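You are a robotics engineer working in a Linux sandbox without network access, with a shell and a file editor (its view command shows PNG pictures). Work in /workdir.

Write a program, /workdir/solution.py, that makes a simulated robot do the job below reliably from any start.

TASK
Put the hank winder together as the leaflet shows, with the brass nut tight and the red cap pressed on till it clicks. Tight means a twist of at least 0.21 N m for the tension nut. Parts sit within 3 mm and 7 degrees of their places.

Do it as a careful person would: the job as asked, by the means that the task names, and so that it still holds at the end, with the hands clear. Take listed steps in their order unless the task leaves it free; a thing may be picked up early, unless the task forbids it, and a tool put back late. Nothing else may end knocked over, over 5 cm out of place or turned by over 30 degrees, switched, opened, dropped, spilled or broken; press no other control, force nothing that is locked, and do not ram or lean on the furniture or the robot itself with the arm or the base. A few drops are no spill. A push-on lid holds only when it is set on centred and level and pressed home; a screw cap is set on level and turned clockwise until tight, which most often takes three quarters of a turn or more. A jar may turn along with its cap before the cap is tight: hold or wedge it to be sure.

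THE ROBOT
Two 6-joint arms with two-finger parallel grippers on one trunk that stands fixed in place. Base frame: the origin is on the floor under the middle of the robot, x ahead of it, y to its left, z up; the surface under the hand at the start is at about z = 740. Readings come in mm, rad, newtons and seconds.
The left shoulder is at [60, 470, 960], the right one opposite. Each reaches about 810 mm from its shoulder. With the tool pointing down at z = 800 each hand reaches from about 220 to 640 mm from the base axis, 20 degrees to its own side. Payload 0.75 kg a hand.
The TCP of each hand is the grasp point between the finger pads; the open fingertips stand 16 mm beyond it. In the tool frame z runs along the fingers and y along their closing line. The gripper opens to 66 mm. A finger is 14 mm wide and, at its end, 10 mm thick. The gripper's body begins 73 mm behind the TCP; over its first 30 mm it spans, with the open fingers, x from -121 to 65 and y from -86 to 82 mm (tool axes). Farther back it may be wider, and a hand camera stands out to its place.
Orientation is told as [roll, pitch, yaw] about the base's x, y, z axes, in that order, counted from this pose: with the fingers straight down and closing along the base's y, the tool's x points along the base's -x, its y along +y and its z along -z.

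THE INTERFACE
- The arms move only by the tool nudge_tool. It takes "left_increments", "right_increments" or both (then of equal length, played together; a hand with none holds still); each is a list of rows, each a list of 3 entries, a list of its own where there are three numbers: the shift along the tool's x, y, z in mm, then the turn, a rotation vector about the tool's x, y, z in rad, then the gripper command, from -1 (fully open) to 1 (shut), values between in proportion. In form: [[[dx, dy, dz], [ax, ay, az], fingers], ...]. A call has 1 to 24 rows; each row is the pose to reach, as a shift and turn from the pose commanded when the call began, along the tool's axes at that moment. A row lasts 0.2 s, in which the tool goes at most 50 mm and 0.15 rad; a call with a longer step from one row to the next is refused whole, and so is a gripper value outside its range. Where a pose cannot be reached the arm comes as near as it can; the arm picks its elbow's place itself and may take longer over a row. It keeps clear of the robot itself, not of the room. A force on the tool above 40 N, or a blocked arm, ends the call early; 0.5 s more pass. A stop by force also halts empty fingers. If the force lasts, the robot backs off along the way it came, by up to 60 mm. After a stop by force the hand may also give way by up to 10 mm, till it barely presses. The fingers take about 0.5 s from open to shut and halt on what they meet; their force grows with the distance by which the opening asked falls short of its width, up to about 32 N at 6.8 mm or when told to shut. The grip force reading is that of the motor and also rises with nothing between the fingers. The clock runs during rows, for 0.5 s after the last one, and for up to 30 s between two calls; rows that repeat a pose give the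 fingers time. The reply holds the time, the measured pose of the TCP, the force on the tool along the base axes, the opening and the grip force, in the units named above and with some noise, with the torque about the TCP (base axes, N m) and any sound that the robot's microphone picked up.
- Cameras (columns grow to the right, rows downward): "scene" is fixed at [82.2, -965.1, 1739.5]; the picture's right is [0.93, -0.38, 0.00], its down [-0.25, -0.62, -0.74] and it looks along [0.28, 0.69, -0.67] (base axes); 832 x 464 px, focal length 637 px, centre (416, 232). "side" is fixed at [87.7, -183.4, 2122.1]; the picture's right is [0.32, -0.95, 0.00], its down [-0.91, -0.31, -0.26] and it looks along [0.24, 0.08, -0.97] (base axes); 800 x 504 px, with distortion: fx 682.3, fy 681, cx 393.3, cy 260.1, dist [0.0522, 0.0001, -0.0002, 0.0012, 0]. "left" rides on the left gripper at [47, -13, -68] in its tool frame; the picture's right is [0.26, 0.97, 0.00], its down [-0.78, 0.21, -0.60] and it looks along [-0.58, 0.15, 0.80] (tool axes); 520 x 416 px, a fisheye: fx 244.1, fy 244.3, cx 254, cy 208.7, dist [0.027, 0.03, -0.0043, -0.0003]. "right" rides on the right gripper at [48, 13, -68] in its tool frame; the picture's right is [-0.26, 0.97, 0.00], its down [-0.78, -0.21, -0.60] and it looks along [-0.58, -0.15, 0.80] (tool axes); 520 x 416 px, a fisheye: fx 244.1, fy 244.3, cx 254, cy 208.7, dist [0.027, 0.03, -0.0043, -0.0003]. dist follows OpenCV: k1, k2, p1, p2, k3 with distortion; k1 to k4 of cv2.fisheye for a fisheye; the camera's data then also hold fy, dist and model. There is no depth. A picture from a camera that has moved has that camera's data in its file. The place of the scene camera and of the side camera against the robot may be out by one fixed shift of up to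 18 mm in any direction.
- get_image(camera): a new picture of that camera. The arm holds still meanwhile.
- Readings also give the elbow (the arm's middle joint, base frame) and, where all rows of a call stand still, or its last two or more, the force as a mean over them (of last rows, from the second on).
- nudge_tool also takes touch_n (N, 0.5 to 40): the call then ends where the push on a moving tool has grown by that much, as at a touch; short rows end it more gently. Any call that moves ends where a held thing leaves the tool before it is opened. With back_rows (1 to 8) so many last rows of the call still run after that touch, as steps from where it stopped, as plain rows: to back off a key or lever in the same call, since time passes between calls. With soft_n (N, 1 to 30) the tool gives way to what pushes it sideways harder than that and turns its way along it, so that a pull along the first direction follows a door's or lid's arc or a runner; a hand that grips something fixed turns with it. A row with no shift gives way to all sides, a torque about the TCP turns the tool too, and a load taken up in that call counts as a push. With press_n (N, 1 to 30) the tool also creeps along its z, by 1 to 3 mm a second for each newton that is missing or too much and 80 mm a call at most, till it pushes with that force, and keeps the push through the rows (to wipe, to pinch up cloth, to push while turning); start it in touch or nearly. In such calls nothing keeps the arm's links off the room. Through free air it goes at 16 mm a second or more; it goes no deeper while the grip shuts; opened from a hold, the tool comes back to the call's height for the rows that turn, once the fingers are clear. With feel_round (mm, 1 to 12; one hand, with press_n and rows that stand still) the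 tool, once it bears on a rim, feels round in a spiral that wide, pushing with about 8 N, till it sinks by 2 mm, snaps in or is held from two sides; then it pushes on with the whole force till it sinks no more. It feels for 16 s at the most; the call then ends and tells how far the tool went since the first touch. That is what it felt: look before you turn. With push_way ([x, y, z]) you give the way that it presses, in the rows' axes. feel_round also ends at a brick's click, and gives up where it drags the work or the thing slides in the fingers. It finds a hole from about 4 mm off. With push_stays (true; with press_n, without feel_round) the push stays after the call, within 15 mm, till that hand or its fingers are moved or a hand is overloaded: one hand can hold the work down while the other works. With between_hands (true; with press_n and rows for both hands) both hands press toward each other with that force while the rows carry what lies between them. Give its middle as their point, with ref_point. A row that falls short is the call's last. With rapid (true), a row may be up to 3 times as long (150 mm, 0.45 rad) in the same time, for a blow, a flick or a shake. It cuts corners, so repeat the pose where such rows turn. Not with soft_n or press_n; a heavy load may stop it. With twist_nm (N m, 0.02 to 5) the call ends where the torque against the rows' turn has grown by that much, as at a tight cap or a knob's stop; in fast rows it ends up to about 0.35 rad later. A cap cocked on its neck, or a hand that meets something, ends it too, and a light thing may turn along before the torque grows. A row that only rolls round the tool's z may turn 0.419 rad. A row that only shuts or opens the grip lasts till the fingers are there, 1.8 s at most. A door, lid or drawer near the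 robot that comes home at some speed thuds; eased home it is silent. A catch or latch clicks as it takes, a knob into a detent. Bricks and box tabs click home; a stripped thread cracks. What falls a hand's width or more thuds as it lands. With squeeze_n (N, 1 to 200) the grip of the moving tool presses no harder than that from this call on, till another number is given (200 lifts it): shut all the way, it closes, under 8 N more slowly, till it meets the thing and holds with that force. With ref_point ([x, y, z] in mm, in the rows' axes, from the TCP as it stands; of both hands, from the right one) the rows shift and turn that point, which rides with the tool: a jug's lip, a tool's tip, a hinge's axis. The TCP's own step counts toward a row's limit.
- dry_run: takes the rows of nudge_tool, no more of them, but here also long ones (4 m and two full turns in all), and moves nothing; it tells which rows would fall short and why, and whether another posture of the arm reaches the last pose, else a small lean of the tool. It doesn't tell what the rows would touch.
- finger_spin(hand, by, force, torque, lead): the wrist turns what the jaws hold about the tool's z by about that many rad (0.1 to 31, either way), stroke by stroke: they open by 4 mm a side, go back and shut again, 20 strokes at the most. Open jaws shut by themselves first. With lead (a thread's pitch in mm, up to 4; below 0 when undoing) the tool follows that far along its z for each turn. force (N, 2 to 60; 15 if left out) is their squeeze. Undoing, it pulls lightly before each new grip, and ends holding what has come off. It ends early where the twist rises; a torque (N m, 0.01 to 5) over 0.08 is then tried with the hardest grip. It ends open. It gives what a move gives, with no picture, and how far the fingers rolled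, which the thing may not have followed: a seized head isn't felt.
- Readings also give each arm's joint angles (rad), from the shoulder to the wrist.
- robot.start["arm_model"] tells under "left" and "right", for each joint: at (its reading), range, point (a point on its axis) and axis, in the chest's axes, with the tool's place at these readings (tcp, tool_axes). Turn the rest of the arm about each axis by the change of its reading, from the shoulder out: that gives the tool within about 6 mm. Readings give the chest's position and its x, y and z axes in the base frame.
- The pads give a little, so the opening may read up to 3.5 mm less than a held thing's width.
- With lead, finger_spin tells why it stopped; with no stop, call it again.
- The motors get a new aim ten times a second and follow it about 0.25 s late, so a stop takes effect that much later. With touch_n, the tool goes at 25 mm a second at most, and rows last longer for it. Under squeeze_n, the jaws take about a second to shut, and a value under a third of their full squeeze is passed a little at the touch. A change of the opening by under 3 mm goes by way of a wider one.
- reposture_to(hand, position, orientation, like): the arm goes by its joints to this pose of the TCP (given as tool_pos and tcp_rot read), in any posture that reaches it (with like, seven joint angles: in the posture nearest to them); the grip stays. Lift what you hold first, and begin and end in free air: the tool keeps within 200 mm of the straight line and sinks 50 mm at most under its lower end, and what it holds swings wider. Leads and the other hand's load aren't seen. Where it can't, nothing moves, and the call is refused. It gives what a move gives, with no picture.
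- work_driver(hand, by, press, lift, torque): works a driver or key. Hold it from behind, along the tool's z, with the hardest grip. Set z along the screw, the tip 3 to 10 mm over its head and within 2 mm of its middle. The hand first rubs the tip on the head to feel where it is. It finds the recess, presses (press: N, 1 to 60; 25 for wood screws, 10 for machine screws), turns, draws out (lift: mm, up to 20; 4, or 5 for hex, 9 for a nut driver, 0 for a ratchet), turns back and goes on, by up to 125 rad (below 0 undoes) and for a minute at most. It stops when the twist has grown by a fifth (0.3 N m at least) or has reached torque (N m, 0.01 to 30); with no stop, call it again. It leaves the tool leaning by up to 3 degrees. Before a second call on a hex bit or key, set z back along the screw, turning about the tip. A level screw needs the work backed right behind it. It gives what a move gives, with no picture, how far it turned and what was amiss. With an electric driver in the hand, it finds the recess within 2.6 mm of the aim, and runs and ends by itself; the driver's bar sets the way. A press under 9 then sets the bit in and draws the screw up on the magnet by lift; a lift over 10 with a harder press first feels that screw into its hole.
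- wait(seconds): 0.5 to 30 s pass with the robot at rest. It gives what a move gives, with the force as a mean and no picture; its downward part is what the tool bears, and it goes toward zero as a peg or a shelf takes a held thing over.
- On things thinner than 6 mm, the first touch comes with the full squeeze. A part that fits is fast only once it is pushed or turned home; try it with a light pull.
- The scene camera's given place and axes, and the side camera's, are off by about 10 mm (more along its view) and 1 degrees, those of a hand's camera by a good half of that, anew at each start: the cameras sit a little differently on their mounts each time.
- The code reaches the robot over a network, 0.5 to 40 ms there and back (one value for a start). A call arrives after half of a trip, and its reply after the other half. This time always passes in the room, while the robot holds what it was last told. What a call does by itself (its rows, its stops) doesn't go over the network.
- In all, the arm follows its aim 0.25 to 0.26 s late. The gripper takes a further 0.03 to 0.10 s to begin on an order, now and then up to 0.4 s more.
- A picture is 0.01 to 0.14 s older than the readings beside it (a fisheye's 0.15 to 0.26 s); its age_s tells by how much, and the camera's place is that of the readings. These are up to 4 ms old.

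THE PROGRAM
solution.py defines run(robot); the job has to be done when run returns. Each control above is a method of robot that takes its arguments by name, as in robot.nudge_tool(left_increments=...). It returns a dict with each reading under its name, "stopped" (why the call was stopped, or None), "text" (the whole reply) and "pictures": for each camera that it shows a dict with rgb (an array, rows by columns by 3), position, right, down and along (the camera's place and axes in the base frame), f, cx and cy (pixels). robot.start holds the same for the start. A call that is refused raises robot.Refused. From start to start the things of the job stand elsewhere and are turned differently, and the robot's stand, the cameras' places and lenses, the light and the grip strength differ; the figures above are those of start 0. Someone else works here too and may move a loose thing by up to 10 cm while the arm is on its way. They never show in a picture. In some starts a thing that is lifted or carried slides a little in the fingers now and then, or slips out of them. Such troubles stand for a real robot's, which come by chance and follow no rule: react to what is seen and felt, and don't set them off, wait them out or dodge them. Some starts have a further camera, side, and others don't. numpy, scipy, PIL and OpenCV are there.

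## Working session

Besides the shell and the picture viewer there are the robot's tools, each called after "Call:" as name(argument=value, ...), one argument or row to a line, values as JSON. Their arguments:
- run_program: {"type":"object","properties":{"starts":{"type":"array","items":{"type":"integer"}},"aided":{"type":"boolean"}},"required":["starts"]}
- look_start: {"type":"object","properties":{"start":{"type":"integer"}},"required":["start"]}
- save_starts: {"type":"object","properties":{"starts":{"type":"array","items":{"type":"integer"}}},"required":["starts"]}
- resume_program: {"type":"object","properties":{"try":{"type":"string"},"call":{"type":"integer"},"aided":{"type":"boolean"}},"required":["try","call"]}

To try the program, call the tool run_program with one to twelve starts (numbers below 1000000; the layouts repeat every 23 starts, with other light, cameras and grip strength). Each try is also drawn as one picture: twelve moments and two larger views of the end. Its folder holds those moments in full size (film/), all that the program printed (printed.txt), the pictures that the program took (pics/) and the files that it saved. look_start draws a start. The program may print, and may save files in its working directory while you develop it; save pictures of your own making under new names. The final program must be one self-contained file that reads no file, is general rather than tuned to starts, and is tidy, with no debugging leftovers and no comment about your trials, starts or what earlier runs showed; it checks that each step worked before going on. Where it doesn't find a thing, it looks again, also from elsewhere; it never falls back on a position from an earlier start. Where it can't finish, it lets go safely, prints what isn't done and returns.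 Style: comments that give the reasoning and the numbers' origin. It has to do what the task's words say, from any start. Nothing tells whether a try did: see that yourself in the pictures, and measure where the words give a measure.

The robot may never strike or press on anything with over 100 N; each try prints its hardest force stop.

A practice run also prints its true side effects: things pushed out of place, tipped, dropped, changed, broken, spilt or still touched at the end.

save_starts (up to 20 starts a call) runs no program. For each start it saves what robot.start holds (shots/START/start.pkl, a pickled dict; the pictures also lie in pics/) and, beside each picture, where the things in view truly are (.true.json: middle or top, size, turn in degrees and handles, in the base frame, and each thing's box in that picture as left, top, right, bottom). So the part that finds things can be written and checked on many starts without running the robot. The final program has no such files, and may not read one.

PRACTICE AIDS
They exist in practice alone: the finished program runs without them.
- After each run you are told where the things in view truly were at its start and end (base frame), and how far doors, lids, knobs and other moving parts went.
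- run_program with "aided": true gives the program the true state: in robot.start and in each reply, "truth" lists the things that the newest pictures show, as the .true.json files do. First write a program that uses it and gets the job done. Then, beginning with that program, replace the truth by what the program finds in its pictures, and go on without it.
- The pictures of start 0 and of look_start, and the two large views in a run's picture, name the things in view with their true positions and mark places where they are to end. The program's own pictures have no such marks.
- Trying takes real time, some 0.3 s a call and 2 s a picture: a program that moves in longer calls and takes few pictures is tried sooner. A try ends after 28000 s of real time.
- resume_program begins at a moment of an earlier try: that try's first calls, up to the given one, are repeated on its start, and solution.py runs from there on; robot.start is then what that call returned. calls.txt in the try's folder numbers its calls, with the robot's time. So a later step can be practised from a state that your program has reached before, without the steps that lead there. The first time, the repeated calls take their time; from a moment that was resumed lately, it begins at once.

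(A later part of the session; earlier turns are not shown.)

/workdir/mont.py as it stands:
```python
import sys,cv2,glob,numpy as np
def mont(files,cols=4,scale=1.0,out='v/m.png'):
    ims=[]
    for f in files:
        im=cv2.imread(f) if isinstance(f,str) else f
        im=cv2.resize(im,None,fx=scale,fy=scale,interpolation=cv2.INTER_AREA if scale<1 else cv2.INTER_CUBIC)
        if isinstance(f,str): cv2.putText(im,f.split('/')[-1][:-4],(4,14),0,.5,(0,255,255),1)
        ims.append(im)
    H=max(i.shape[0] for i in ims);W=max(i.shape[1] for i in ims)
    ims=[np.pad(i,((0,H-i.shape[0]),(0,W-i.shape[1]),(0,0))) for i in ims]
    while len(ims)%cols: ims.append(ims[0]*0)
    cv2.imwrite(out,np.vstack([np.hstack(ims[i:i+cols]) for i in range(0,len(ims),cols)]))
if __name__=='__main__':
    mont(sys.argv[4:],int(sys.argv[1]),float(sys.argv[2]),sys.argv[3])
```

View /workdir/v/m.png

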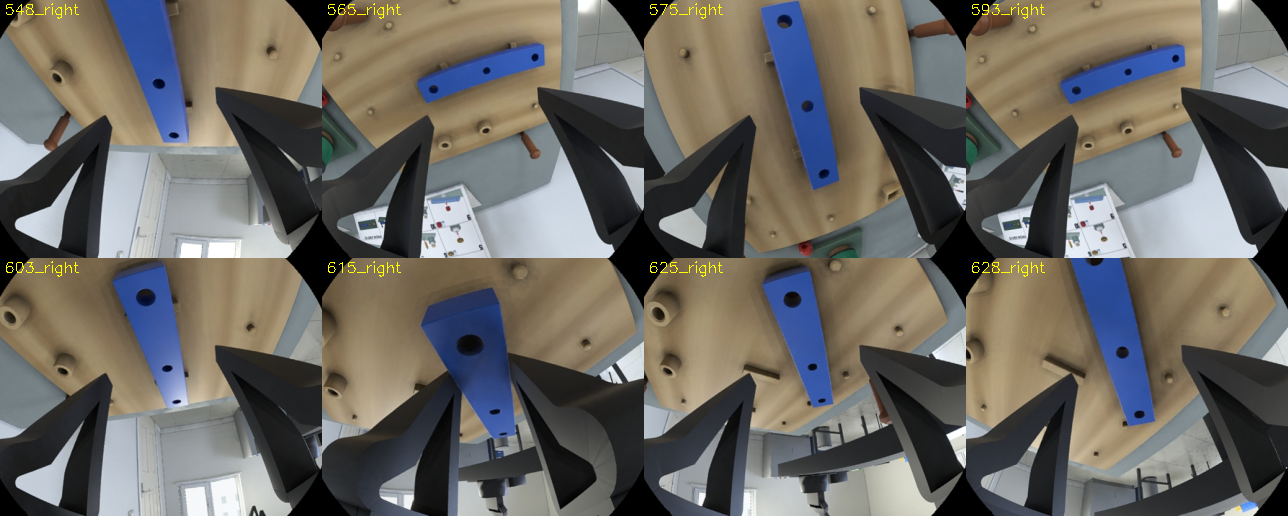

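Call:
run_program(
  starts=[5023,5024,5025,5026,5028,5029,5030,5031,5032,5033,5034,5035],
  aided=false,
)

```text
start 5023: the program ran to its end; ended at 1533 s after 948 calls; force stops 0; side effects: none; picture: runs/040_start5023/film.png
truly, at the start (base frame, mm): cork drag washer middle [314.0, 118.0, 751.0], turned 62.0 degrees; feed spool middle [422.0, 364.0, 769.0], turned 101.0 degrees; tension cone middle [694.0, 241.0, 748.0], turned 111.0 degrees; line guide middle [560.0, 70.0, 782.0], turned -90.0 degrees; arm bush middle [517.0, 125.0, 763.0], turned -161.0 degrees; winding arm middle [430.0, 186.0, 762.0], turned 95.0 degrees; hank peg middle [506.0, 380.0, 773.0], turned -113.0 degrees; hank peg middle [592.0, 112.0, 782.0], turned 6.0 degrees; tension nut middle [305.0, 203.0, 755.0], turned 97.0 degrees; spindle cap middle [586.0, 386.0, 751.0], turned 176.0 degrees; winder parts board middle [470.0, 195.0, 752.0], turned -90.0 degrees; winder base middle [460.0, -165.0, 787.0], turned -90.0 degrees
truly, at the end (base frame, mm): cork drag washer middle [460.0, -50.0, 760.0], turned 25.0 degrees; feed spool middle [460.0, -50.0, 786.0], turned 0.0 degrees; tension cone middle [460.0, -50.0, 814.0], turned 19.0 degrees; line guide middle [460.0, -113.0, 787.0], turned -90.0 degrees; arm bush middle [460.0, -230.0, 768.0], turned 153.0 degrees; winding arm middle [460.0, -230.0, 790.0], turned 89.0 degrees; hank peg middle [459.0, -294.0, 816.0], turned -150.0 degrees; hank peg middle [462.0, -165.0, 816.0], turned -16.0 degrees; tension nut middle [460.0, -50.0, 831.0], turned -105.0 degrees; spindle cap middle [460.0, -230.0, 808.0], turned 23.0 degrees; yellow beaded hook middle [377.0, -458.0, 756.0], turned -82.0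 degrees; yellow rig braid middle [391.0, -563.0, 750.0]; blue beaded hook middle [462.0, -475.0, 756.0], turned -96.0 degrees; yellow lead weight middle [396.0, -647.0, 757.0], turned -104.0 degrees; blue rig braid middle [471.0, -578.0, 750.0]; rig parts board middle [470.0, -575.0, 747.0], turned -90.0 degrees
The winder is put together.

start 5024: the program ran to its end; ended at 1242 s after 773 calls; force stops 0; side effects: none; picture: runs/040_start5024/film.png
truly, at the start (base frame, mm): cork drag washer middle [368.0, 143.0, 755.0], turned -90.0 degrees; feed spool middle [554.0, 113.0, 768.0], turned 104.0 degrees; tension cone middle [504.0, 20.0, 757.0], turned -20.0 degrees; line guide middle [492.0, -92.0, 782.0], turned -91.0 degrees; arm bush middle [388.0, 65.0, 763.0], turned 154.0 degrees; winding arm middle [555.0, -139.0, 754.0], turned -83.0 degrees; hank peg middle [453.0, 42.0, 782.0], turned -35.0 degrees; hank peg middle [306.0, -32.0, 782.0], turned -142.0 degrees; tension nut middle [361.0, 7.0, 758.0], turned 141.0 degrees; spindle cap middle [565.0, 238.0, 749.0], turned -117.0 degrees; winder parts board middle [405.0, 35.0, 752.0], turned -91.0 degrees; winder base middle [410.0, -315.0, 787.0], turned -90.0 degrees
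truly, at the end (base frame, mm): cork drag washer middle [408.0, -201.0, 760.0], turned 177.0 degrees; feed spool middle [409.0, -200.0, 786.0], turned 32.0 degrees; tension cone middle [409.0, -200.0, 814.0], turned 32.0 degrees; line guide middle [409.0, -263.0, 787.0], turned -90.0 degrees; arm bush middle [409.0, -380.0, 768.0], turned 69.0 degrees; winding arm middle [410.0, -380.0, 790.0], turned -91.0 degrees; hank peg middle [410.0, -314.0, 816.0], turned -133.0 degrees; hank peg middle [409.0, -445.0, 816.0], turned 157.0 degrees; tension nut middle [409.0, -200.0, 831.0], turned 70.0 degrees; spindle cap middle [410.0, -380.0, 808.0], turned 156.0 degrees; yellow beaded hook middle [327.0, -608.0, 756.0], turned -82.0 degrees; blue beaded hook middle [412.0, -626.0, 756.0], turned -96.0 degrees; winder base middle [409.0, -315.0, 787.0], turned -90.0 degrees; yellow rig braid middle [340.0, -713.0, 750.0]; red beaded hook middle [509.0, -612.0, 756.0], turned -76.0 degrees; blue rig braid middle [420.0, -728.0, 750.0]
The winder is put together.

start 5025: the program ran to its end; ended at 1095 s after 657 calls; force stops 0; side effects: none; picture: runs/040_start5025/film.png
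truly, at the start (base frame, mm): cork drag washer middle [492.0, -115.0, 755.0], turned 152.0 degrees; feed spool middle [446.0, 137.0, 769.0], turned -131.0 degrees; tension cone middle [349.0, 93.0, 757.0], turned 103.0 degrees; line guide middle [560.0, -130.0, 782.0], turned -90.0 degrees; arm bush middle [339.0, 197.0, 754.0], turned -7.0 degrees; winding arm middle [483.0, -7.0, 765.0], turned -146.0 degrees; hank peg middle [552.0, -220.0, 773.0], turned 143.0 degrees; hank peg middle [616.0, 169.0, 773.0], turned 162.0 degrees; tension nut middle [319.0, -176.0, 751.0], turned -175.0 degrees; spindle cap middle [640.0, -153.0, 749.0], turned 53.0 degrees; winder base middle [460.0, -365.0, 787.0], turned -90.0 degrees; winder parts board middle [470.0, -5.0, 752.0], turned -90.0 degrees
truly, at the end (base frame, mm): cork drag washer middle [460.0, -249.0, 760.0], turned 92.0 degrees; feed spool middle [460.0, -250.0, 786.0], turned 0.0 degrees; tension cone middle [459.0, -250.0, 814.0], turned 50.0 degrees; line guide middle [460.0, -313.0, 787.0], turned -90.0 degrees; arm bush middle [460.0, -430.0, 768.0], turned -80.0 degrees; winding arm middle [459.0, -430.0, 790.0], turned -91.0 degrees; hank peg middle [460.0, -365.0, 816.0], turned 135.0 degrees; hank peg middle [459.0, -496.0, 816.0], turned 75.0 degrees; tension nut middle [459.0, -250.0, 831.0], turned 136.0 degrees; spindle cap middle [460.0, -430.0, 808.0], turned -137.0 degrees; yellow beaded hook middle [377.0, -658.0, 756.0], turned -82.0 degrees; winder base middle [460.0, -365.0, 787.0], turned -90.0 degrees; blue beaded hook middle [462.0, -676.0, 756.0], turned -96.0 degrees; yellow rig braid middle [390.0, -763.0, 750.0]; red beaded hook middle [559.0, -662.0, 756.0], turned -76.0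 degrees
The cork washer: not where it was: cork washer.
The winder is put together.

start 5026: the program ran to its end; ended at 1286 s after 785 calls; force stops 0; side effects: none; picture: runs/040_start5026/film.png
truly, at the start (base frame, mm): cork drag washer middle [423.0, -17.0, 755.0], turned -105.0 degrees; feed spool middle [615.0, 254.0, 769.0], turned -25.0 degrees; tension cone middle [560.0, -121.0, 748.0], turned 15.0 degrees; line guide middle [585.0, -28.0, 782.0], turned -87.0 degrees; arm bush middle [585.0, 79.0, 763.0], turned -153.0 degrees; winding arm middle [303.0, -27.0, 748.0], turned -91.0 degrees; hank peg middle [387.0, 241.0, 782.0], turned -166.0 degrees; hank peg middle [497.0, -11.0, 782.0], turned -79.0 degrees; tension nut middle [415.0, 81.0, 758.0], turned 103.0 degrees; spindle cap middle [311.0, 227.0, 749.0], turned -61.0 degrees; winder base middle [460.0, -265.0, 787.0], turned -90.0 degrees; winder parts board middle [490.0, 93.0, 752.0], turned -87.0 degrees
truly, at the end (base frame, mm): cork drag washer middle [459.0, -150.0, 760.0], turned 106.0 degrees; feed spool middle [460.0, -150.0, 786.0], turned 102.0 degrees; tension cone middle [460.0, -150.0, 814.0], turned 128.0 degrees; line guide middle [460.0, -212.0, 787.0], turned -90.0 degrees; arm bush middle [460.0, -330.0, 768.0], turned 140.0 degrees; winding arm middle [460.0, -329.0, 790.0], turned -90.0 degrees; hank peg middle [460.0, -264.0, 817.0], turned 165.0 degrees; hank peg middle [460.0, -394.0, 816.0], turned -161.0 degrees; tension nut middle [460.0, -150.0, 831.0], turned 40.0 degrees; spindle cap middle [460.0, -330.0, 808.0], turned -113.0 degrees; yellow beaded hook middle [377.0, -558.0, 756.0], turned -82.0 degrees; blue beaded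 hook middle [463.0, -575.0, 756.0], turned -96.0 degrees; yellow rig braid middle [391.0, -663.0, 750.0]; winder base middle [460.0, -265.0, 787.0], turned -90.0 degrees; blue rig braid middle [471.0, -678.0, 750.0]; rig parts board middle [470.0, -675.0, 747.0], turned -90.0 degrees
The bush: not where it was: winding arm.
The winder is put together.

start 5028: the program ran to its end; ended at 1669 s after 1010 calls; force stops 1, the hardest at 40 N; side effects: none; picture: runs/040_start5028/film.png
truly, at the start (base frame, mm): cork drag washer middle [470.0, 165.0, 755.0], turned -33.0 degrees; feed spool middle [338.0, 352.0, 769.0], turned -98.0 degrees; tension cone middle [607.0, 146.0, 757.0], turned -96.0 degrees; line guide middle [560.0, 70.0, 782.0], turned -90.0 degrees; arm bush middle [303.0, 241.0, 754.0], turned -131.0 degrees; winding arm middle [551.0, 313.0, 764.0], turned -20.0 degrees; hank peg middle [373.0, 234.0, 782.0], turned -60.0 degrees; hank peg middle [625.0, 214.0, 773.0], turned 25.0 degrees; tension nut middle [322.0, 3.0, 749.0], turned -32.0 degrees; spindle cap middle [291.0, 143.0, 749.0], turned -103.0 degrees; winder parts board middle [470.0, 195.0, 752.0], turned -90.0 degrees; winder base middle [460.0, -165.0, 787.0], turned -90.0 degrees
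truly, at the end (base frame, mm): cork drag washer middle [460.0, -50.0, 760.0], turned -11.0 degrees; feed spool middle [460.0, -50.0, 786.0], turned 138.0 degrees; tension cone middle [460.0, -50.0, 814.0], turned -165.0 degrees; line guide middle [460.0, -113.0, 787.0], turned -90.0 degrees; arm bush middle [460.0, -230.0, 768.0], turned 147.0 degrees; winding arm middle [460.0, -230.0, 790.0], turned 90.0 degrees; hank peg middle [460.0, -295.0, 816.0], turned -89.0 degrees; hank peg middle [460.0, -165.0, 816.0], turned 10.0 degrees; tension nut middle [460.0, -50.0, 831.0], turned -55.0 degrees; spindle cap middle [460.0, -230.0, 808.0], turned 103.0 degrees; yellow beaded hook middle [377.0, -458.0, 756.0], turned -82.0 degrees; yellow rig braid middle [390.0, -563.0, 750.0]; blue beaded hook middle [462.0, -476.0, 756.0], turned -96.0 degrees; yellow lead weight middle [396.0, -647.0, 757.0], turned -104.0 degrees; blue rig braid middle [470.0, -578.0, 750.0]; rig parts board middle [470.0, -575.0, 747.0], turned -90.0 degrees
The bush: not where it was: bush.
The winder is put together.

start 5029: the program ran to its end; ended at 1236 s after 745 calls; force stops 0; side effects: none; picture: runs/040_start5029/film.png
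truly, at the start (base frame, mm): cork drag washer middle [502.0, -153.0, 746.0], turned -49.0 degrees; feed spool middle [566.0, 204.0, 760.0], turned 40.0 degrees; tension cone middle [345.0, 198.0, 757.0], turned 99.0 degrees; line guide middle [483.0, -76.0, 782.0], turned -90.0 degrees; arm bush middle [341.0, -53.0, 763.0], turned 6.0 degrees; winding arm middle [432.0, 113.0, 761.0], turned 71.0 degrees; hank peg middle [338.0, 111.0, 782.0], turned -92.0 degrees; hank peg middle [285.0, -111.0, 782.0], turned -166.0 degrees; tension nut middle [619.0, -112.0, 749.0], turned 48.0 degrees; spindle cap middle [510.0, 50.0, 758.0], turned 169.0 degrees; winder base middle [410.0, -315.0, 787.0], turned -90.0 degrees; winder parts board middle [392.0, 48.0, 752.0], turned -90.0 degrees; winder leaflet middle [797.0, -107.0, 873.0], turned -95.0 degrees
truly, at the end (base frame, mm): cork drag washer middle [409.0, -200.0, 760.0], turned -89.0 degrees; feed spool middle [409.0, -200.0, 786.0], turned -41.0 degrees; tension cone middle [409.0, -200.0, 814.0], turned 136.0 degrees; line guide middle [409.0, -263.0, 787.0], turned -90.0 degrees; arm bush middle [409.0, -380.0, 768.0], turned -28.0 degrees; winding arm middle [410.0, -380.0, 790.0], turned 90.0 degrees; hank peg middle [410.0, -445.0, 816.0], turned -103.0 degrees; hank peg middle [409.0, -315.0, 816.0], turned 165.0 degrees; tension nut middle [409.0, -200.0, 831.0], turned 57.0 degrees; spindle cap middle [410.0, -380.0, 808.0], turned 107.0 degrees; yellow beaded hook middle [327.0, -608.0, 756.0], turned -82.0 degrees; blue beaded hook middle [413.0, -626.0, 756.0], turned -96.0 degrees; winder base middle [410.0, -315.0, 787.0], turned -90.0 degrees; yellow rig braid middle [341.0, -713.0, 750.0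]; red beaded hook middle [509.0, -612.0, 756.0], turned -76.0 degrees; blue rig braid middle [421.0, -728.0, 750.0]
The winder is put together.

start 5030: the program ran to its end; ended at 35 s after 24 calls; force stops 0; side effects: none; picture: runs/040_start5030/film.png
truly, at the start (base frame, mm): cork drag washer middle [391.0, -135.0, 754.0], turned 39.0 degrees; feed spool middle [629.0, 194.0, 769.0], turned 134.0 degrees; tension cone middle [349.0, 205.0, 748.0], turned -85.0 degrees; line guide middle [616.0, -91.0, 782.0], turned -91.0 degrees; arm bush middle [399.0, 70.0, 763.0], turned -55.0 degrees; winding arm middle [575.0, -3.0, 757.0], turned -86.0 degrees; hank peg middle [402.0, 247.0, 773.0], turned 59.0 degrees; hank peg middle [342.0, 5.0, 773.0], turned -34.0 degrees; tension nut middle [651.0, -133.0, 758.0], turned -173.0 degrees; spindle cap middle [487.0, 201.0, 758.0], turned -59.0 degrees; winder parts board middle [529.0, 36.0, 752.0], turned -91.0 degrees; winder base middle [510.0, -315.0, 787.0], turned -90.0 degrees
truly, at the end (base frame, mm): cork drag washer middle [391.0, -135.0, 754.0], turned 39.0 degrees; feed spool middle [629.0, 194.0, 769.0], turned 134.0 degrees; tension cone middle [349.0, 205.0, 748.0], turned -85.0 degrees; line guide middle [616.0, -91.0, 782.0], turned -91.0 degrees; arm bush middle [399.0, 70.0, 763.0], turned -55.0 degrees; winding arm middle [575.0, -3.0, 757.0], turned -86.0 degrees; hank peg middle [402.0, 247.0, 773.0], turned 59.0 degrees; hank peg middle [342.0, 5.0, 773.0], turned -34.0 degrees; tension nut middle [651.0, -133.0, 758.0], turned -173.0 degrees; spindle cap middle [487.0, 201.0, 758.0], turned -59.0 degrees; yellow beaded hook middle [427.0, -608.0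, 756.0], turned -82.0 degrees; blue beaded hook middle [513.0, -625.0, 756.0], turned -96.0 degrees; winder base middle [510.0, -315.0, 787.0], turned -90.0 degrees; yellow rig braid middle [441.0, -713.0, 750.0]
Not done: the parts board is not to be seen. Not on the winder: cork washer, spool, cone, nut, line guide, bush, winding arm, red cap, peg, peg.

start 5031: the program ran to its end; ended at 1370 s after 805 calls; force stops 0; side effects: none; picture: runs/040_start5031/film.png
truly, at the start (base frame, mm): cork drag washer middle [517.0, -48.0, 746.0], turned -131.0 degrees; feed spool middle [530.0, 329.0, 766.0], turned -116.0 degrees; tension cone middle [474.0, 59.0, 757.0], turned 95.0 degrees; line guide middle [510.0, 20.0, 782.0], turned -90.0 degrees; arm bush middle [636.0, 252.0, 754.0], turned 146.0 degrees; winding arm middle [426.0, 275.0, 761.0], turned -98.0 degrees; hank peg middle [363.0, 266.0, 782.0], turned 4.0 degrees; hank peg middle [274.0, 159.0, 773.0], turned 55.0 degrees; tension nut middle [313.0, 306.0, 758.0], turned -163.0 degrees; spindle cap middle [379.0, 66.0, 758.0], turned -93.0 degrees; winder parts board middle [420.0, 145.0, 752.0], turned -90.0 degrees; winder base middle [410.0, -215.0, 787.0], turned -90.0 degrees
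truly, at the end (base frame, mm): cork drag washer middle [408.0, -101.0, 760.0], turned -165.0 degrees; feed spool middle [409.0, -100.0, 786.0], turned -143.0 degrees; tension cone middle [409.0, -101.0, 814.0], turned 164.0 degrees; line guide middle [409.0, -163.0, 787.0], turned -90.0 degrees; arm bush middle [409.0, -280.0, 768.0], turned 79.0 degrees; winding arm middle [409.0, -280.0, 790.0], turned 89.0 degrees; hank peg middle [411.0, -215.0, 816.0], turned 0.0 degrees; hank peg middle [408.0, -345.0, 816.0], turned 64.0 degrees; tension nut middle [409.0, -100.0, 831.0], turned 129.0 degrees; spindle cap middle [410.0, -280.0, 808.0], turned -85.0 degrees; yellow beaded hook middle [327.0, -508.0, 756.0], turned -82.0 degrees; blue beaded hook middle [412.0, -526.0, 756.0], turned -96.0 degrees; yellow rig braid middle [340.0, -613.0, 750.0]; blue rig braid middle [420.0, -628.0, 750.0]; rig parts board middle [420.0, -625.0, 747.0], turned -90.0 degrees; red beaded hook middle [509.0, -512.0, 756.0], turned -76.0 degrees
The winder is put together.

start 5032: the program ran to its end; ended at 1378 s after 856 calls; force stops 0; side effects: none; picture: runs/040_start5032/film.png
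truly, at the start (base frame, mm): cork drag washer middle [395.0, 67.0, 755.0], turned -71.0 degrees; feed spool middle [337.0, 204.0, 769.0], turned 116.0 degrees; tension cone middle [378.0, -49.0, 757.0], turned 25.0 degrees; line guide middle [560.0, -30.0, 782.0], turned -90.0 degrees; arm bush middle [502.0, 29.0, 763.0], turned 80.0 degrees; winding arm middle [374.0, 288.0, 748.0], turned 1.0 degrees; hank peg middle [497.0, 67.0, 782.0], turned -2.0 degrees; hank peg middle [617.0, 206.0, 773.0], turned -16.0 degrees; tension nut middle [492.0, 250.0, 758.0], turned 99.0 degrees; spindle cap middle [602.0, 144.0, 758.0], turned 68.0 degrees; winder base middle [460.0, -265.0, 787.0], turned -90.0 degrees; winder parts board middle [470.0, 95.0, 752.0], turned -90.0 degrees; yellow beaded hook middle [377.0, -558.0, 756.0], turned -82.0 degrees; winder leaflet middle [842.0, -149.0, 873.0], turned -87.0 degrees
truly, at the end (base frame, mm): cork drag washer middle [459.0, -150.0, 760.0], turned -91.0 degrees; feed spool middle [459.0, -150.0, 786.0], turned 134.0 degrees; tension cone middle [459.0, -150.0, 814.0], turned 28.0 degrees; line guide middle [460.0, -213.0, 787.0], turned -90.0 degrees; arm bush middle [459.0, -330.0, 768.0], turned -1.0 degrees; winding arm middle [460.0, -330.0, 790.0], turned -91.0 degrees; hank peg middle [461.0, -264.0, 817.0], turned -44.0 degrees; hank peg middle [458.0, -395.0, 816.0], turned -74.0 degrees; tension nut middle [460.0, -150.0, 831.0], turned 45.0 degrees; spindle cap middle [460.0, -330.0, 808.0], turned -4.0 degrees; yellow beaded hook middle [377.0, -558.0, 756.0], turned -82.0 degrees; blue beaded hook middle [462.0, -576.0, 756.0], turned -96.0 degrees; yellow rig braid middle [390.0, -663.0, 750.0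]; winder base middle [460.0, -265.0, 787.0], turned -90.0 degrees; blue rig braid middle [470.0, -678.0, 750.0]; rig parts board middle [470.0, -675.0, 747.0], turned -90.0 degrees
The winder is put together.

start 5033: the program ran to its end; ended at 1285 s after 790 calls; force stops 0; side effects: none; picture: runs/040_start5033/film.png
truly, at the start (base frame, mm): cork drag washer middle [520.0, -17.0, 752.0], turned -112.0 degrees; feed spool middle [640.0, 296.0, 760.0], turned 12.0 degrees; tension cone middle [373.0, 89.0, 757.0], turned -53.0 degrees; line guide middle [495.0, 37.0, 782.0], turned -88.0 degrees; arm bush middle [289.0, 3.0, 763.0], turned 130.0 degrees; winding arm middle [387.0, 236.0, 765.0], turned 90.0 degrees; hank peg middle [276.0, 337.0, 773.0], turned -162.0 degrees; hank peg middle [594.0, 202.0, 773.0], turned -15.0 degrees; tension nut middle [608.0, 78.0, 749.0], turned 84.0 degrees; spindle cap middle [336.0, -68.0, 749.0], turned -178.0 degrees; winder parts board middle [400.0, 159.0, 752.0], turned -88.0 degrees; winder base middle [410.0, -215.0, 787.0], turned -90.0 degrees
truly, at the end (base frame, mm): cork drag washer middle [409.0, -100.0, 760.0], turned -179.0 degrees; feed spool middle [409.0, -100.0, 786.0], turned 164.0 degrees; tension cone middle [409.0, -100.0, 814.0], turned -61.0 degrees; line guide middle [409.0, -163.0, 787.0], turned -90.0 degrees; arm bush middle [410.0, -280.0, 768.0], turned 92.0 degrees; winding arm middle [409.0, -280.0, 790.0], turned -89.0 degrees; hank peg middle [410.0, -346.0, 816.0], turned -150.0 degrees; hank peg middle [408.0, -216.0, 816.0], turned -74.0 degrees; tension nut middle [410.0, -100.0, 831.0], turned 21.0 degrees; spindle cap middle [410.0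, -280.0, 808.0], turned -135.0 degrees; yellow beaded hook middle [327.0, -508.0, 756.0], turned -82.0 degrees; blue beaded hook middle [412.0, -526.0, 756.0], turned -96.0 degrees; yellow rig braid middle [340.0, -613.0, 750.0]; blue rig braid middle [420.0, -628.0, 750.0]; rig parts board middle [420.0, -625.0, 747.0], turned -90.0 degrees; red beaded hook middle [509.0, -512.0, 756.0], turned -76.0 degrees
The winder is put together.

start 5034: the program ran to its end; ended at 1596 s after 1008 calls; force stops 1, the hardest at 40 N; side effects: none; picture: runs/040_start5034/film.png
truly, at the start (base frame, mm): cork drag washer middle [306.0, 146.0, 746.0], turned -57.0 degrees; feed spool middle [410.0, 281.0, 766.0], turned 170.0 degrees; tension cone middle [544.0, 21.0, 757.0], turned -136.0 degrees; line guide middle [560.0, -30.0, 782.0], turned -90.0 degrees; arm bush middle [426.0, 186.0, 763.0], turned -94.0 degrees; winding arm middle [624.0, 255.0, 756.0], turned -170.0 degrees; hank peg middle [462.0, 80.0, 782.0], turned 81.0 degrees; hank peg middle [639.0, 185.0, 773.0], turned -71.0 degrees; tension nut middle [311.0, 246.0, 749.0], turned 40.0 degrees; spindle cap middle [608.0, 47.0, 758.0], turned 30.0 degrees; winder parts board middle [470.0, 95.0, 752.0], turned -90.0 degrees; winder base middle [460.0, -265.0, 787.0], turned -90.0 degrees; winder leaflet middle [759.0, -97.0, 873.0], turned -89.0 degrees
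truly, at the end (base frame, mm): cork drag washer middle [459.0, -150.0, 760.0], turned 168.0 degrees; feed spool middle [459.0, -150.0, 786.0], turned 28.0 degrees; tension cone middle [460.0, -151.0, 814.0], turned -91.0 degrees; line guide middle [459.0, -213.0, 787.0], turned -90.0 degrees; arm bush middle [459.0, -330.0, 768.0], turned -154.0 degrees; winding arm middle [460.0, -330.0, 790.0], turned 90.0 degrees; hank peg middle [460.0, -396.0, 816.0], turned 81.0 degrees; hank peg middle [461.0, -265.0, 816.0], turned -137.0 degrees; tension nut middle [460.0, -150.0, 831.0], turned -13.0 degrees; spindle cap middle [460.0, -330.0, 808.0], turned -78.0 degrees; yellow beaded hook middle [377.0, -558.0, 756.0], turned -82.0 degrees; blue beaded hook middle [462.0, -576.0, 756.0], turned -96.0 degrees; yellow rig braid middle [390.0, -663.0, 750.0]; winder base middle [460.0, -265.0, 787.0], turned -90.0 degrees; blue rig braid middle [470.0, -678.0, 750.0]; rig parts board middle [470.0, -675.0, 747.0], turned -90.0 degrees
The cone: the fingers are held up.
The winder is put together.

start 5035: the program ran to its end; ended at 1352 s after 809 calls; force stops 0; side effects: none; picture: runs/040_start5035/film.png
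truly, at the start (base frame, mm): cork drag washer middle [399.0, -28.0, 755.0], turned -90.0 degrees; feed spool middle [359.0, 280.0, 766.0], turned -62.0 degrees; tension cone middle [433.0, 271.0, 755.0], turned 172.0 degrees; line guide middle [560.0, -30.0, 782.0], turned -90.0 degrees; arm bush middle [396.0, 68.0, 763.0], turned -173.0 degrees; winding arm middle [637.0, 51.0, 748.0], turned -96.0 degrees; hank peg middle [381.0, -73.0, 782.0], turned -175.0 degrees; hank peg middle [379.0, -117.0, 773.0], turned 92.0 degrees; tension nut middle [321.0, 169.0, 753.0], turned -91.0 degrees; spindle cap middle [307.0, -158.0, 749.0], turned 32.0 degrees; winder base middle [460.0, -265.0, 787.0], turned -90.0 degrees; winder parts board middle [470.0, 95.0, 752.0], turned -90.0 degrees
truly, at the end (base frame, mm): cork drag washer middle [459.0, -149.0, 760.0], turned -112.0 degrees; feed spool middle [460.0, -150.0, 786.0], turned -138.0 degrees; tension cone middle [460.0, -151.0, 814.0], turned -129.0 degrees; line guide middle [459.0, -213.0, 787.0], turned -90.0 degrees; arm bush middle [459.0, -330.0, 768.0], turned -167.0 degrees; winding arm middle [460.0, -330.0, 790.0], turned -90.0 degrees; hank peg middle [460.0, -395.0, 816.0], turned 144.0 degrees; hank peg middle [460.0, -265.0, 816.0], turned 76.0 degrees; tension nut middle [459.0, -150.0, 831.0], turned -171.0 degrees; spindle cap middle [460.0, -330.0, 808.0], turned 14.0 degrees; yellow beaded hook middle [377.0, -558.0, 756.0], turned -82.0 degrees; blue beaded hook middle [462.0, -576.0, 756.0], turned -96.0 degrees; yellow rig braid middle [390.0, -663.0, 750.0]; winder base middle [460.0, -265.0, 787.0], turned -90.0 degrees; blue rig braid middle [470.0, -678.0, 750.0]; rig parts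 board middle [470.0, -675.0, 747.0], turned -90.0 degrees
The winder is put together.
```

```bash
cd /workdir && P=runs/040_start5030/pics && ls $P/*.png | xargs -n1 basename | tr '\n' ' ' && python mont.py 4 0.7 v/m.png $(ls $P/*.png | grep -v /000_) $P/000_left.png; cat src/b_camera.py
```

```text
000_left.png 000_right.png 000_scene.png 000_side.png 005_right.png 010_left.png 014_left.png 017_left.png 021_left.png 024_left.png 028_left.png # ------------------------------------------------------------------------------------------------ pictures
# A colour is (ln R/G, ln G/B, ln brightness), all against the table's, so neither the light nor a camera's cast
# or exposure changes it.

TABLE_COLOUR, WOOD, GREEN = np.array([[0, 0, 0], [0.22, 0.30, 0.0], [-0.20, 0.13, -0.42]])


def colour_of(rgb):
    logs = np.log(np.maximum(rgb, 0.02))
    return np.stack([logs[..., 0] - logs[..., 1], logs[..., 1] - logs[..., 2],
                     np.log(np.maximum(rgb.mean(-1), 0.02))], -1)


def rgb_of(colour):
    rgb = np.exp([colour[0], 0, -colour[1]])
    return rgb / rgb.mean()


def sample(image, uv):
    """The image at pixel positions of any shape, interpolated."""
    count = uv.size // 2
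    rows = np.resize(uv.astype(np.float32), (count // 1024 + 1, 1024, 2))  # cv2.remap takes no very long rows
    values = cv2.remap(image, rows, None, cv2.INTER_LINEAR, borderMode=cv2.BORDER_REPLICATE)
    return values.reshape((-1,) + image.shape[2:])[:count].reshape(uv.shape[:-1] + image.shape[2:])


class View:
    """One hand camera picture, with the joint angles and the opening it was taken at."""

    LENS_RIM = 268  # px from the centre; the fisheye's picture is black beyond

    def __init__(self, hand, picture):
        self.hand, self.q, self.width, self.raw = hand, hand.q, hand.width, picture["rgb"]
        self.focal = np.array([picture["f"], picture["fy"]])
        self.centre = np.array([picture["cx"], picture["cy"]])
        self.dist = np.r_[picture["dist"][::-1], 1]
        camera = frame(np.asarray(picture["right"]), picture["along"], picture["position"])
        self.read_mount = inv(forward(hand.side, self.q)) @ camera
        self.white = np.full(3, 110.0)
        self.shaded = hand.load is not None  # between the fingers a part gets little light
        self.edges = {}
        self.locate()

    def locate(self, state=None):
        """Set the camera's pose on the tool and in the room from the calibration."""
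        error = (self.hand.calibration.state if state is None else state)[self.hand.slots]
        self.mount = pose(error[12:], place_of(self.read_mount) + error[9:12]) @ at(-place_of(self.read_mount))
        self.mount = self.mount @ self.read_mount
        self.links = at(error[6:9]) @ np.array(np.broadcast_arrays(*chain(self.hand.side, self.q + error[:6])))
        self.tool = self.links[-1]
        self.camera = self.tool @ self.mount
        self.eye = place_of(self.camera)
        self.mask = None

    def project(self, points):
        local = (points - self.eye) @ self.camera[:3, :3]
        radius = np.hypot(local[..., 0], local[..., 1]) + 1e-9
        theta = np.arctan2(radius, local[..., 2])
        stretch = theta * np.polyval(self.dist, theta ** 2) / radius
        return local[..., :2] * stretch[..., None] * self.focal + self.centre

    def rays(self, uv):
        xy = (uv - self.centre) / self.focal
        radius = theta = norm(xy) + 1e-9
        for _ in range(5):
            theta = radius / np.polyval(self.dist, theta ** 2)
        local = np.concatenate([xy * (np.sin(theta) / radius)[..., None], np.cos(theta)[..., None]], -1)
        return rotate(self.camera, local)

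    def inside(self, uv):
        size = np.array(self.raw.shape[1::-1])
        return np.all((uv > 3) & (uv < size - 4), -1) & (norm(uv - self.centre) < self.LENS_RIM)

    def clear(self, uv, fingers=True):
        """Which pixels are in the picture and not on the gripper. fingers: for each pixel, which of the two count."""
        if self.mask is None:
            masks = np.zeros((2, *self.raw.shape[:2]), np.uint8)
            for side, mask in zip((1, -1), masks):
                rings = self.project(apply(self.tool, finger(FINGER_LOOK, side, self.width, 8)))
                for pair in zip(rings, rings[1:]):
                    cv2.fillConvexPoly(mask, cv2.convexHull(np.vstack(pair).round().astype(np.int32)), 255)
            self.mask = cv2.dilate(np.dstack(masks), np.ones((7, 7), np.uint8))
        above_rail = uv[..., 1] < len(self.raw) - 44
        return self.inside(uv) & above_rail & ~((sample(self.mask, uv) > 0) & fingers).any(-1)

    def shows(self, points):
        """Which points are in the picture, not behind the fingers and not down in a cup or a socket."""
        # A line of sight that stays between the jaws passes in front of the fingers.
        outward = np.maximum(dot(points - place_of(self.tool), self.tool[:3, 1])[..., None] * (1, -1),
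                             self.mount[1, 3] * np.array([1, -1]))
        shown = self.clear(self.project(points), outward > self.width / 2 + 2)
        for plate in (BOARD, BASE):
            hollows = apply(plate.pose(self.hand.calibration.state), plate.hollows[:, :3])
            for (x, y, top), radius in zip(hollows, plate.hollows[:, 3]):
                shown &= (points[..., 2] > top) | (np.hypot(points[..., 0] - x, points[..., 1] - y) > radius)
        return shown

    def locks(self, plate):
        """Which edges of the plate it has locked on, as two rows of a side and an end."""
        points = self.edges[plate][0][:, :2] if plate in self.edges else np.zeros((0, 2))
        return np.array([(sign * points > plate.half - 1).sum(0) >= 4 for sign in (1, -1)])

    def fixes(self, plate):
        """Whether it has locked on a side and an end of the plate; the sides alone leave its place along them open."""
        return self.locks(plate).any(0).all()

    def rgb(self, uv):
        return (sample(self.raw, uv) + np.float32(1)) / self.white.astype(np.float32)

    def colour(self, uv):
        return colour_of(self.rgb(uv))

    def normals(self, points, tangents):
        """Pixel positions of edge points and the edges' normals there, to the right of the tangents."""
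        uv = self.project(points)
        along = unit(self.project(points + 0.5 * tangents) - uv)
        return uv, np.stack([-along[..., 1], along[..., 0]], -1)

    def gradients(self, points, uv, normals):
        """Pixels that each point moves along its normal for each mm that it moves along x, y and z."""
        return np.stack([dot(self.project(points + 0.1 * axis) - uv, normals) / 0.1 for axis in (X, Y, Z)], -1)

    def profiles(self, uv, normals, offsets, breadth=1):
        """RGB across edges, averaged over a few pixels along them against the grain."""
        across = uv[..., None, :] + normals[..., None, :] * offsets[:, None]
        along = np.stack([-normals[..., 1], normals[..., 0]], -1)[..., None, :]
        return sum(self.rgb(across + k * along) for k in range(-breadth, breadth + 1)) / (2 * breadth + 1)

    def balance(self):
        """Take the table as white. A camera's cast is constant, its exposure is not."""
        uv = grid(np.arange(4, self.raw.shape[1], 4), np.arange(4, self.raw.shape[0], 4))
        rays = self.rays(uv)
        spot = self.eye + rays * ((TABLE - self.eye[2]) / np.minimum(rays[:, 2:], -1e-3))
        # Only the middle of the table, in front of both arms, is sure to be neither floor nor wall.
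        uv = uv[self.clear(uv) & (abs(spot[:, 0] - 465) < 175) & (abs(spot[:, 1] + 130) < 350)]
        rgb = sum(sample(self.raw, uv + step) + 1.0 for step in grid((-1, 1), (-1, 1))) / 4
        rgb = rgb[rgb.mean(-1) > 30]
        casts = self.hand.casts
        guess = np.median(casts, 0) if casts else rgb_of((-0.08, 0))  # the table is a slightly cold grey
        grey = (abs(colour_of(rgb / guess)[:, :2]).max(-1) < (0.1 if casts else 0.17)) & (rgb.mean(-1) < 190)
        if grey.sum() > 500:
            casts.append(np.median(rgb[grey] / rgb[grey].mean(-1, keepdims=True), 0))
        cast = np.median(casts, 0) if casts else guess
        colours = colour_of(rgb / cast)
        levels = np.concatenate([colours[norm(colours[:, :2] - c[:2]) < 0.09, 2] - c[2]
                                 for c in (TABLE_COLOUR, WOOD, GREEN)])
        self.white = cast * (np.exp(np.median(levels)) if len(levels) > 50 else 110)


# ------------------------------------------------------------------------------------------------ calibration
# The readings are a few mm and degrees off. Per arm, 15 numbers explain that to about 0.2 mm: six joint offsets,
# a shift of the arm's foot and the camera's pose on its mount. They are fitted together with the places (x, y, yaw)
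# of the board and the base to the outlines of these two plates in all pictures.

class Plate:
    """A flat box whose outline is its bottom edge on the side near the camera and its top edge on the far side."""

    def __init__(self, slot, size, bottom, top, colour, hollows):
        """hollows: x, y, height of the rim and radius of whatever a part's foot may be hidden in."""
        self.slots, self.half, self.hollows = slice(slot, slot + 3), np.array(size) / 2, np.array(hollows, float)
        self.bottom, self.top, self.colour = bottom, top, colour

    def pose(self, state):
        x, y, yaw = state[self.slots]
        return pose(yaw * Z, (x, y, 0))

    def outline(self, eye):
        """Points and tangents in the plate's frame, and which of them are bottom edges."""
        rows = []
        for axis, sign in ((0, 1), (0, -1), (1, 1), (1, -1)):
            out = sign * (X, Y)[axis]
            tangent, near = np.cross(Z, out), dot(eye, out) > self.half[axis]
            middle = out * self.half[axis] + Z * (self.bottom if near else self.top)
            reach = self.half[1 - axis] - 5
            rows += [np.r_[middle + s * tangent, tangent, near] for s in np.arange(-reach, reach + 1, 6)]
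        rows = np.array(rows)
        return rows[:, :3], rows[:, 3:6], rows[:, 6] > 0

    def find_edges(self, view, state, reach):
        """Where this plate's colour gives way to the table's, within reach (px) of where it is expected."""
        T = self.pose(state)
        points, tangents, near = self.outline(apply(inv(T), view.eye))
        uv, normals = view.normals(apply(T, points), rotate(T, tangents))
        seen = view.clear(uv)
        if seen.sum() < 5:
            return None
        points, near, uv, normals = points[seen], near[seen], uv[seen], normals[seen]
        offsets = np.arange(-reach - 5, reach + 5.1, 0.5)
        rgb = view.profiles(uv, normals, offsets, 2).astype(np.float32)
        colours, level = colour_of(rgb), rgb.mean(-1)
        spread = 0.3 * np.sum(self.colour[:2] ** 2)
        plate = cv2.blur(np.exp(-norm(colours[..., :2] - self.colour[:2]) ** 2 / spread) * (level > 0.25), (5, 1))
        table = cv2.blur(np.exp(-norm(colours[..., :2]) ** 2 / spread) * (level > 0.45) * (level < 1.5), (5, 1))
        match, offsets = plate[:, :-14] * table[:, 14:], offsets[7:-7]
        # The share of the plate's colour in each pixel; the contact shadow along a bottom edge is divided out.
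        weights = rgb_of(self.colour) - 1
        share = rgb @ weights / (weights @ weights) / np.where(near[:, None], level, level[:, [level.shape[1] // 2]])
        slope = -cv2.GaussianBlur(np.gradient(share, 0.5, axis=1), (0, 0), 1.5, sigmaY=1e-3)[:, 7:-7]
        best = (match * np.clip(slope, 0, 0.3) * np.exp(-0.5 * (offsets / reach) ** 2)).argmax(1)
        best, fraction = peak(slope, best)
        rows = np.arange(len(uv))
        good = (match[rows, best] > 0.3) & (slope[rows, best] > 0.08)
        found = uv + normals * (offsets[best] + 0.5 * fraction)[:, None]
        return (points[good], found[good], normals[good]) if good.sum() >= 5 else None


def peak(values, index):
    """Climb each row of values from index to the next maximum; give its index and the sub-sample fraction."""
    def value(k):
        return np.take_along_axis(values, (index + k)[..., None], -1)[..., 0]

    for _ in range(2):
        index = np.clip(index, 2, values.shape[-1] - 3)
        index = index + (value(1) > value(0)) - (value(-1) > value(0))
    curvature = np.minimum(value(-1) - 2 * value(0) + value(1), -1e-6)
    return index, np.clip(0.5 * (value(-1) - value(1)) / curvature, -1, 1)


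# The board has the line guide's holder and two cups for pegs; the base has a socket, and later the arm's two holes.
BOARD = Plate(30, (280, 340), 743.0, 749.0, WOOD, [(90, -125, 766, 16), (90, -50, 763, 9), (90, 20, 763, 9)])
BASE = Plate(33, (99.3, 309.3), 745.0, 753.3, GREEN, [(0, 52, 775, 16), (0, 0, 797, 11), (0, -130, 797, 11)])


class Calibration:
    ARM_SPREAD = np.r_[np.array([0.6, 0.6, 0.6, 2.5, 1.5, 2.5]) * DEG, 4, 4, 2, [6] * 3, [0.5 * DEG] * 3]
    PLATE_SPREAD = np.array([60, 60, 0.15])
    # What the model leaves unexplained in any one picture; it caps the weight of that picture.
    VIEW_NOISE = np.diag(np.r_[[0.25] * 3, [0.05 * DEG] * 3] ** 2)

    def __init__(self):
        self.state = np.zeros(36)
        self.prior = self.state.copy(), np.diag(np.r_[self.ARM_SPREAD, self.ARM_SPREAD, self.PLATE_SPREAD,
                                                      self.PLATE_SPREAD] ** -2.0)
        self.information = self.prior[1]
        self.views = []

    def guess(self, plate, view):
        """First guess at a plate's place: the best fitting rectangle of its colour in a top view of the table."""
        step, best = 4, (0.45, None)
        xs, ys = np.arange(150, 850, step), np.arange(-800, 700, step)
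        inner, outer = (tuple(int(n) for n in (2 * plate.half[::-1] + rim) / step) for rim in (0, 40))
        for yaw in np.arange(-15, 16, 5) * DEG:
            spots = apply(about(Z, yaw), grid(xs, ys, [plate.top])).reshape(len(xs), len(ys), 3)
            uv = view.project(spots)
            colours = view.colour(uv)
            match = (norm(colours[..., :2] - plate.colour[:2]) < 0.13) & (colours[..., 2] > -0.9)
            match = (match & view.inside(uv)).astype(np.float32)
            within, around = (cv2.boxFilter(match, -1, size, normalize=False) for size in (inner, outer))
            score = (2 * within - around) / np.prod(inner)
            if plate is BOARD:  # this kit's board lies to the left of the base; another kit lies to its right
                score[spots[..., 1] < self.state[BASE.slots][1]] = 0
            if score.max() > best[0]:
                best = score.max(), np.r_[spots.reshape(-1, 3)[score.argmax(), :2], yaw]
        if best[1] is not None:
            self.state[plate.slots] = self.prior[0][plate.slots] = best[1]
            self.loosen(plate, 15)

    def terms(self, view, plate, state):
        """A picture's edge residuals, their slopes by the camera's pose, and that pose's slopes by the state."""
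        points, found, normals = view.edges[plate]
        T = plate.pose(state)
        points = apply(T, points)
        uv = view.project(points)
        slopes = view.gradients(points, uv, normals)
        units = np.hypot(1, norm(slopes))  # px when far, mm when near: there the plates' rounded edges limit it
        by_camera = -np.hstack([slopes, np.cross(points - view.eye, slopes)]) / units[:, None]
        axes = np.array([link[:3, :3] @ axis for link, axis in zip(view.links, JOINT_AXES)])
        by_arm = np.zeros((6, 15))
        by_arm[:, :6] = np.hstack([np.cross(axes, view.eye - place_of(view.links[:6])), axes]).T
        by_arm[:3, 6:9] = np.eye(3)
        by_arm[:3, 9:12] = by_arm[3:, 12:] = view.tool[:3, :3]
        by_state = np.zeros((6, len(state)))
        by_state[:, view.hand.slots] = by_arm
        swing = np.cross(Z, view.eye - place_of(T))
        by_state[:, plate.slots] = -np.array([[*X, 0, 0, 0], [*Y, 0, 0, 0], [*swing, *Z]]).T
        return dot(uv - found, normals) / units, by_camera, by_state

    def adjust(self, views, state, prior, scale, rounds):
        """Gauss-Newton steps; residuals beyond scale count less and less."""
        for _ in range(rounds):
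            information, slope = prior[1].copy(), prior[1] @ (state - prior[0])
            for view in views:
                view.locate(state)
                for plate in view.edges:
                    residuals, by_camera, by_state = self.terms(view, plate, state)
                    doubt = (1 + (residuals / scale) ** 2) ** (1 if scale > 4 else 2)
                    weighted = by_camera.T * 0.3 / (scale ** 2 * doubt)
                    cap = by_state.T @ inv(np.eye(6) + weighted @ by_camera @ self.VIEW_NOISE)
                    information += cap @ weighted @ by_camera @ by_state
                    slope += cap @ weighted @ residuals
            state = state - np.linalg.solve(information, slope)
        for view in views:
            view.locate(state)
        return state, information

    def add(self, view, reach, plates=(BOARD, BASE)):
        """Lock a picture onto the plates, searching ever more narrowly from reach (px), and refit.

        view.edges is left with the plates that it has locked on.
        """
        state = self.state
        for width, scale in ((45, 12), (30, 6), (16, 3), (8, 1.5), (4, 0.7), (3, 0.6)):
            if width <= reach:
                found = {plate: plate.find_edges(view, state, width) for plate in plates}
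                view.edges = {plate: edges for plate, edges in found.items() if edges}
                state, information = self.adjust([view], state, (self.state, self.information), scale, 3)
        locked = [plate for plate in view.edges if np.sum(abs(self.terms(view, plate, state)[0]) < 0.6)
                  > max(12, 0.5 * len(view.edges[plate][0]))]
        if len(locked) == len(view.edges):
            self.state, self.information = state, information
        else:
            view.locate()
            self.add(view, reach, locked)

    def refine(self, view):
        """Fit anew to all pictures so far, which undoes early guesses. Only while the plates are still untouched."""
        if view.edges:
            self.views.append(view)
            self.state, self.information = self.adjust(self.views, self.state, self.prior, 0.7, 2)

    def loosen(self, plate, shift):
        """The plates lie loose on the table: allow that one has slid by about shift since it was last seen."""
        spread = np.zeros(len(self.state))
        spread[plate.slots] = shift, shift, shift / 200
        self.information = inv(inv(self.information) + np.diag(spread ** 2))
```

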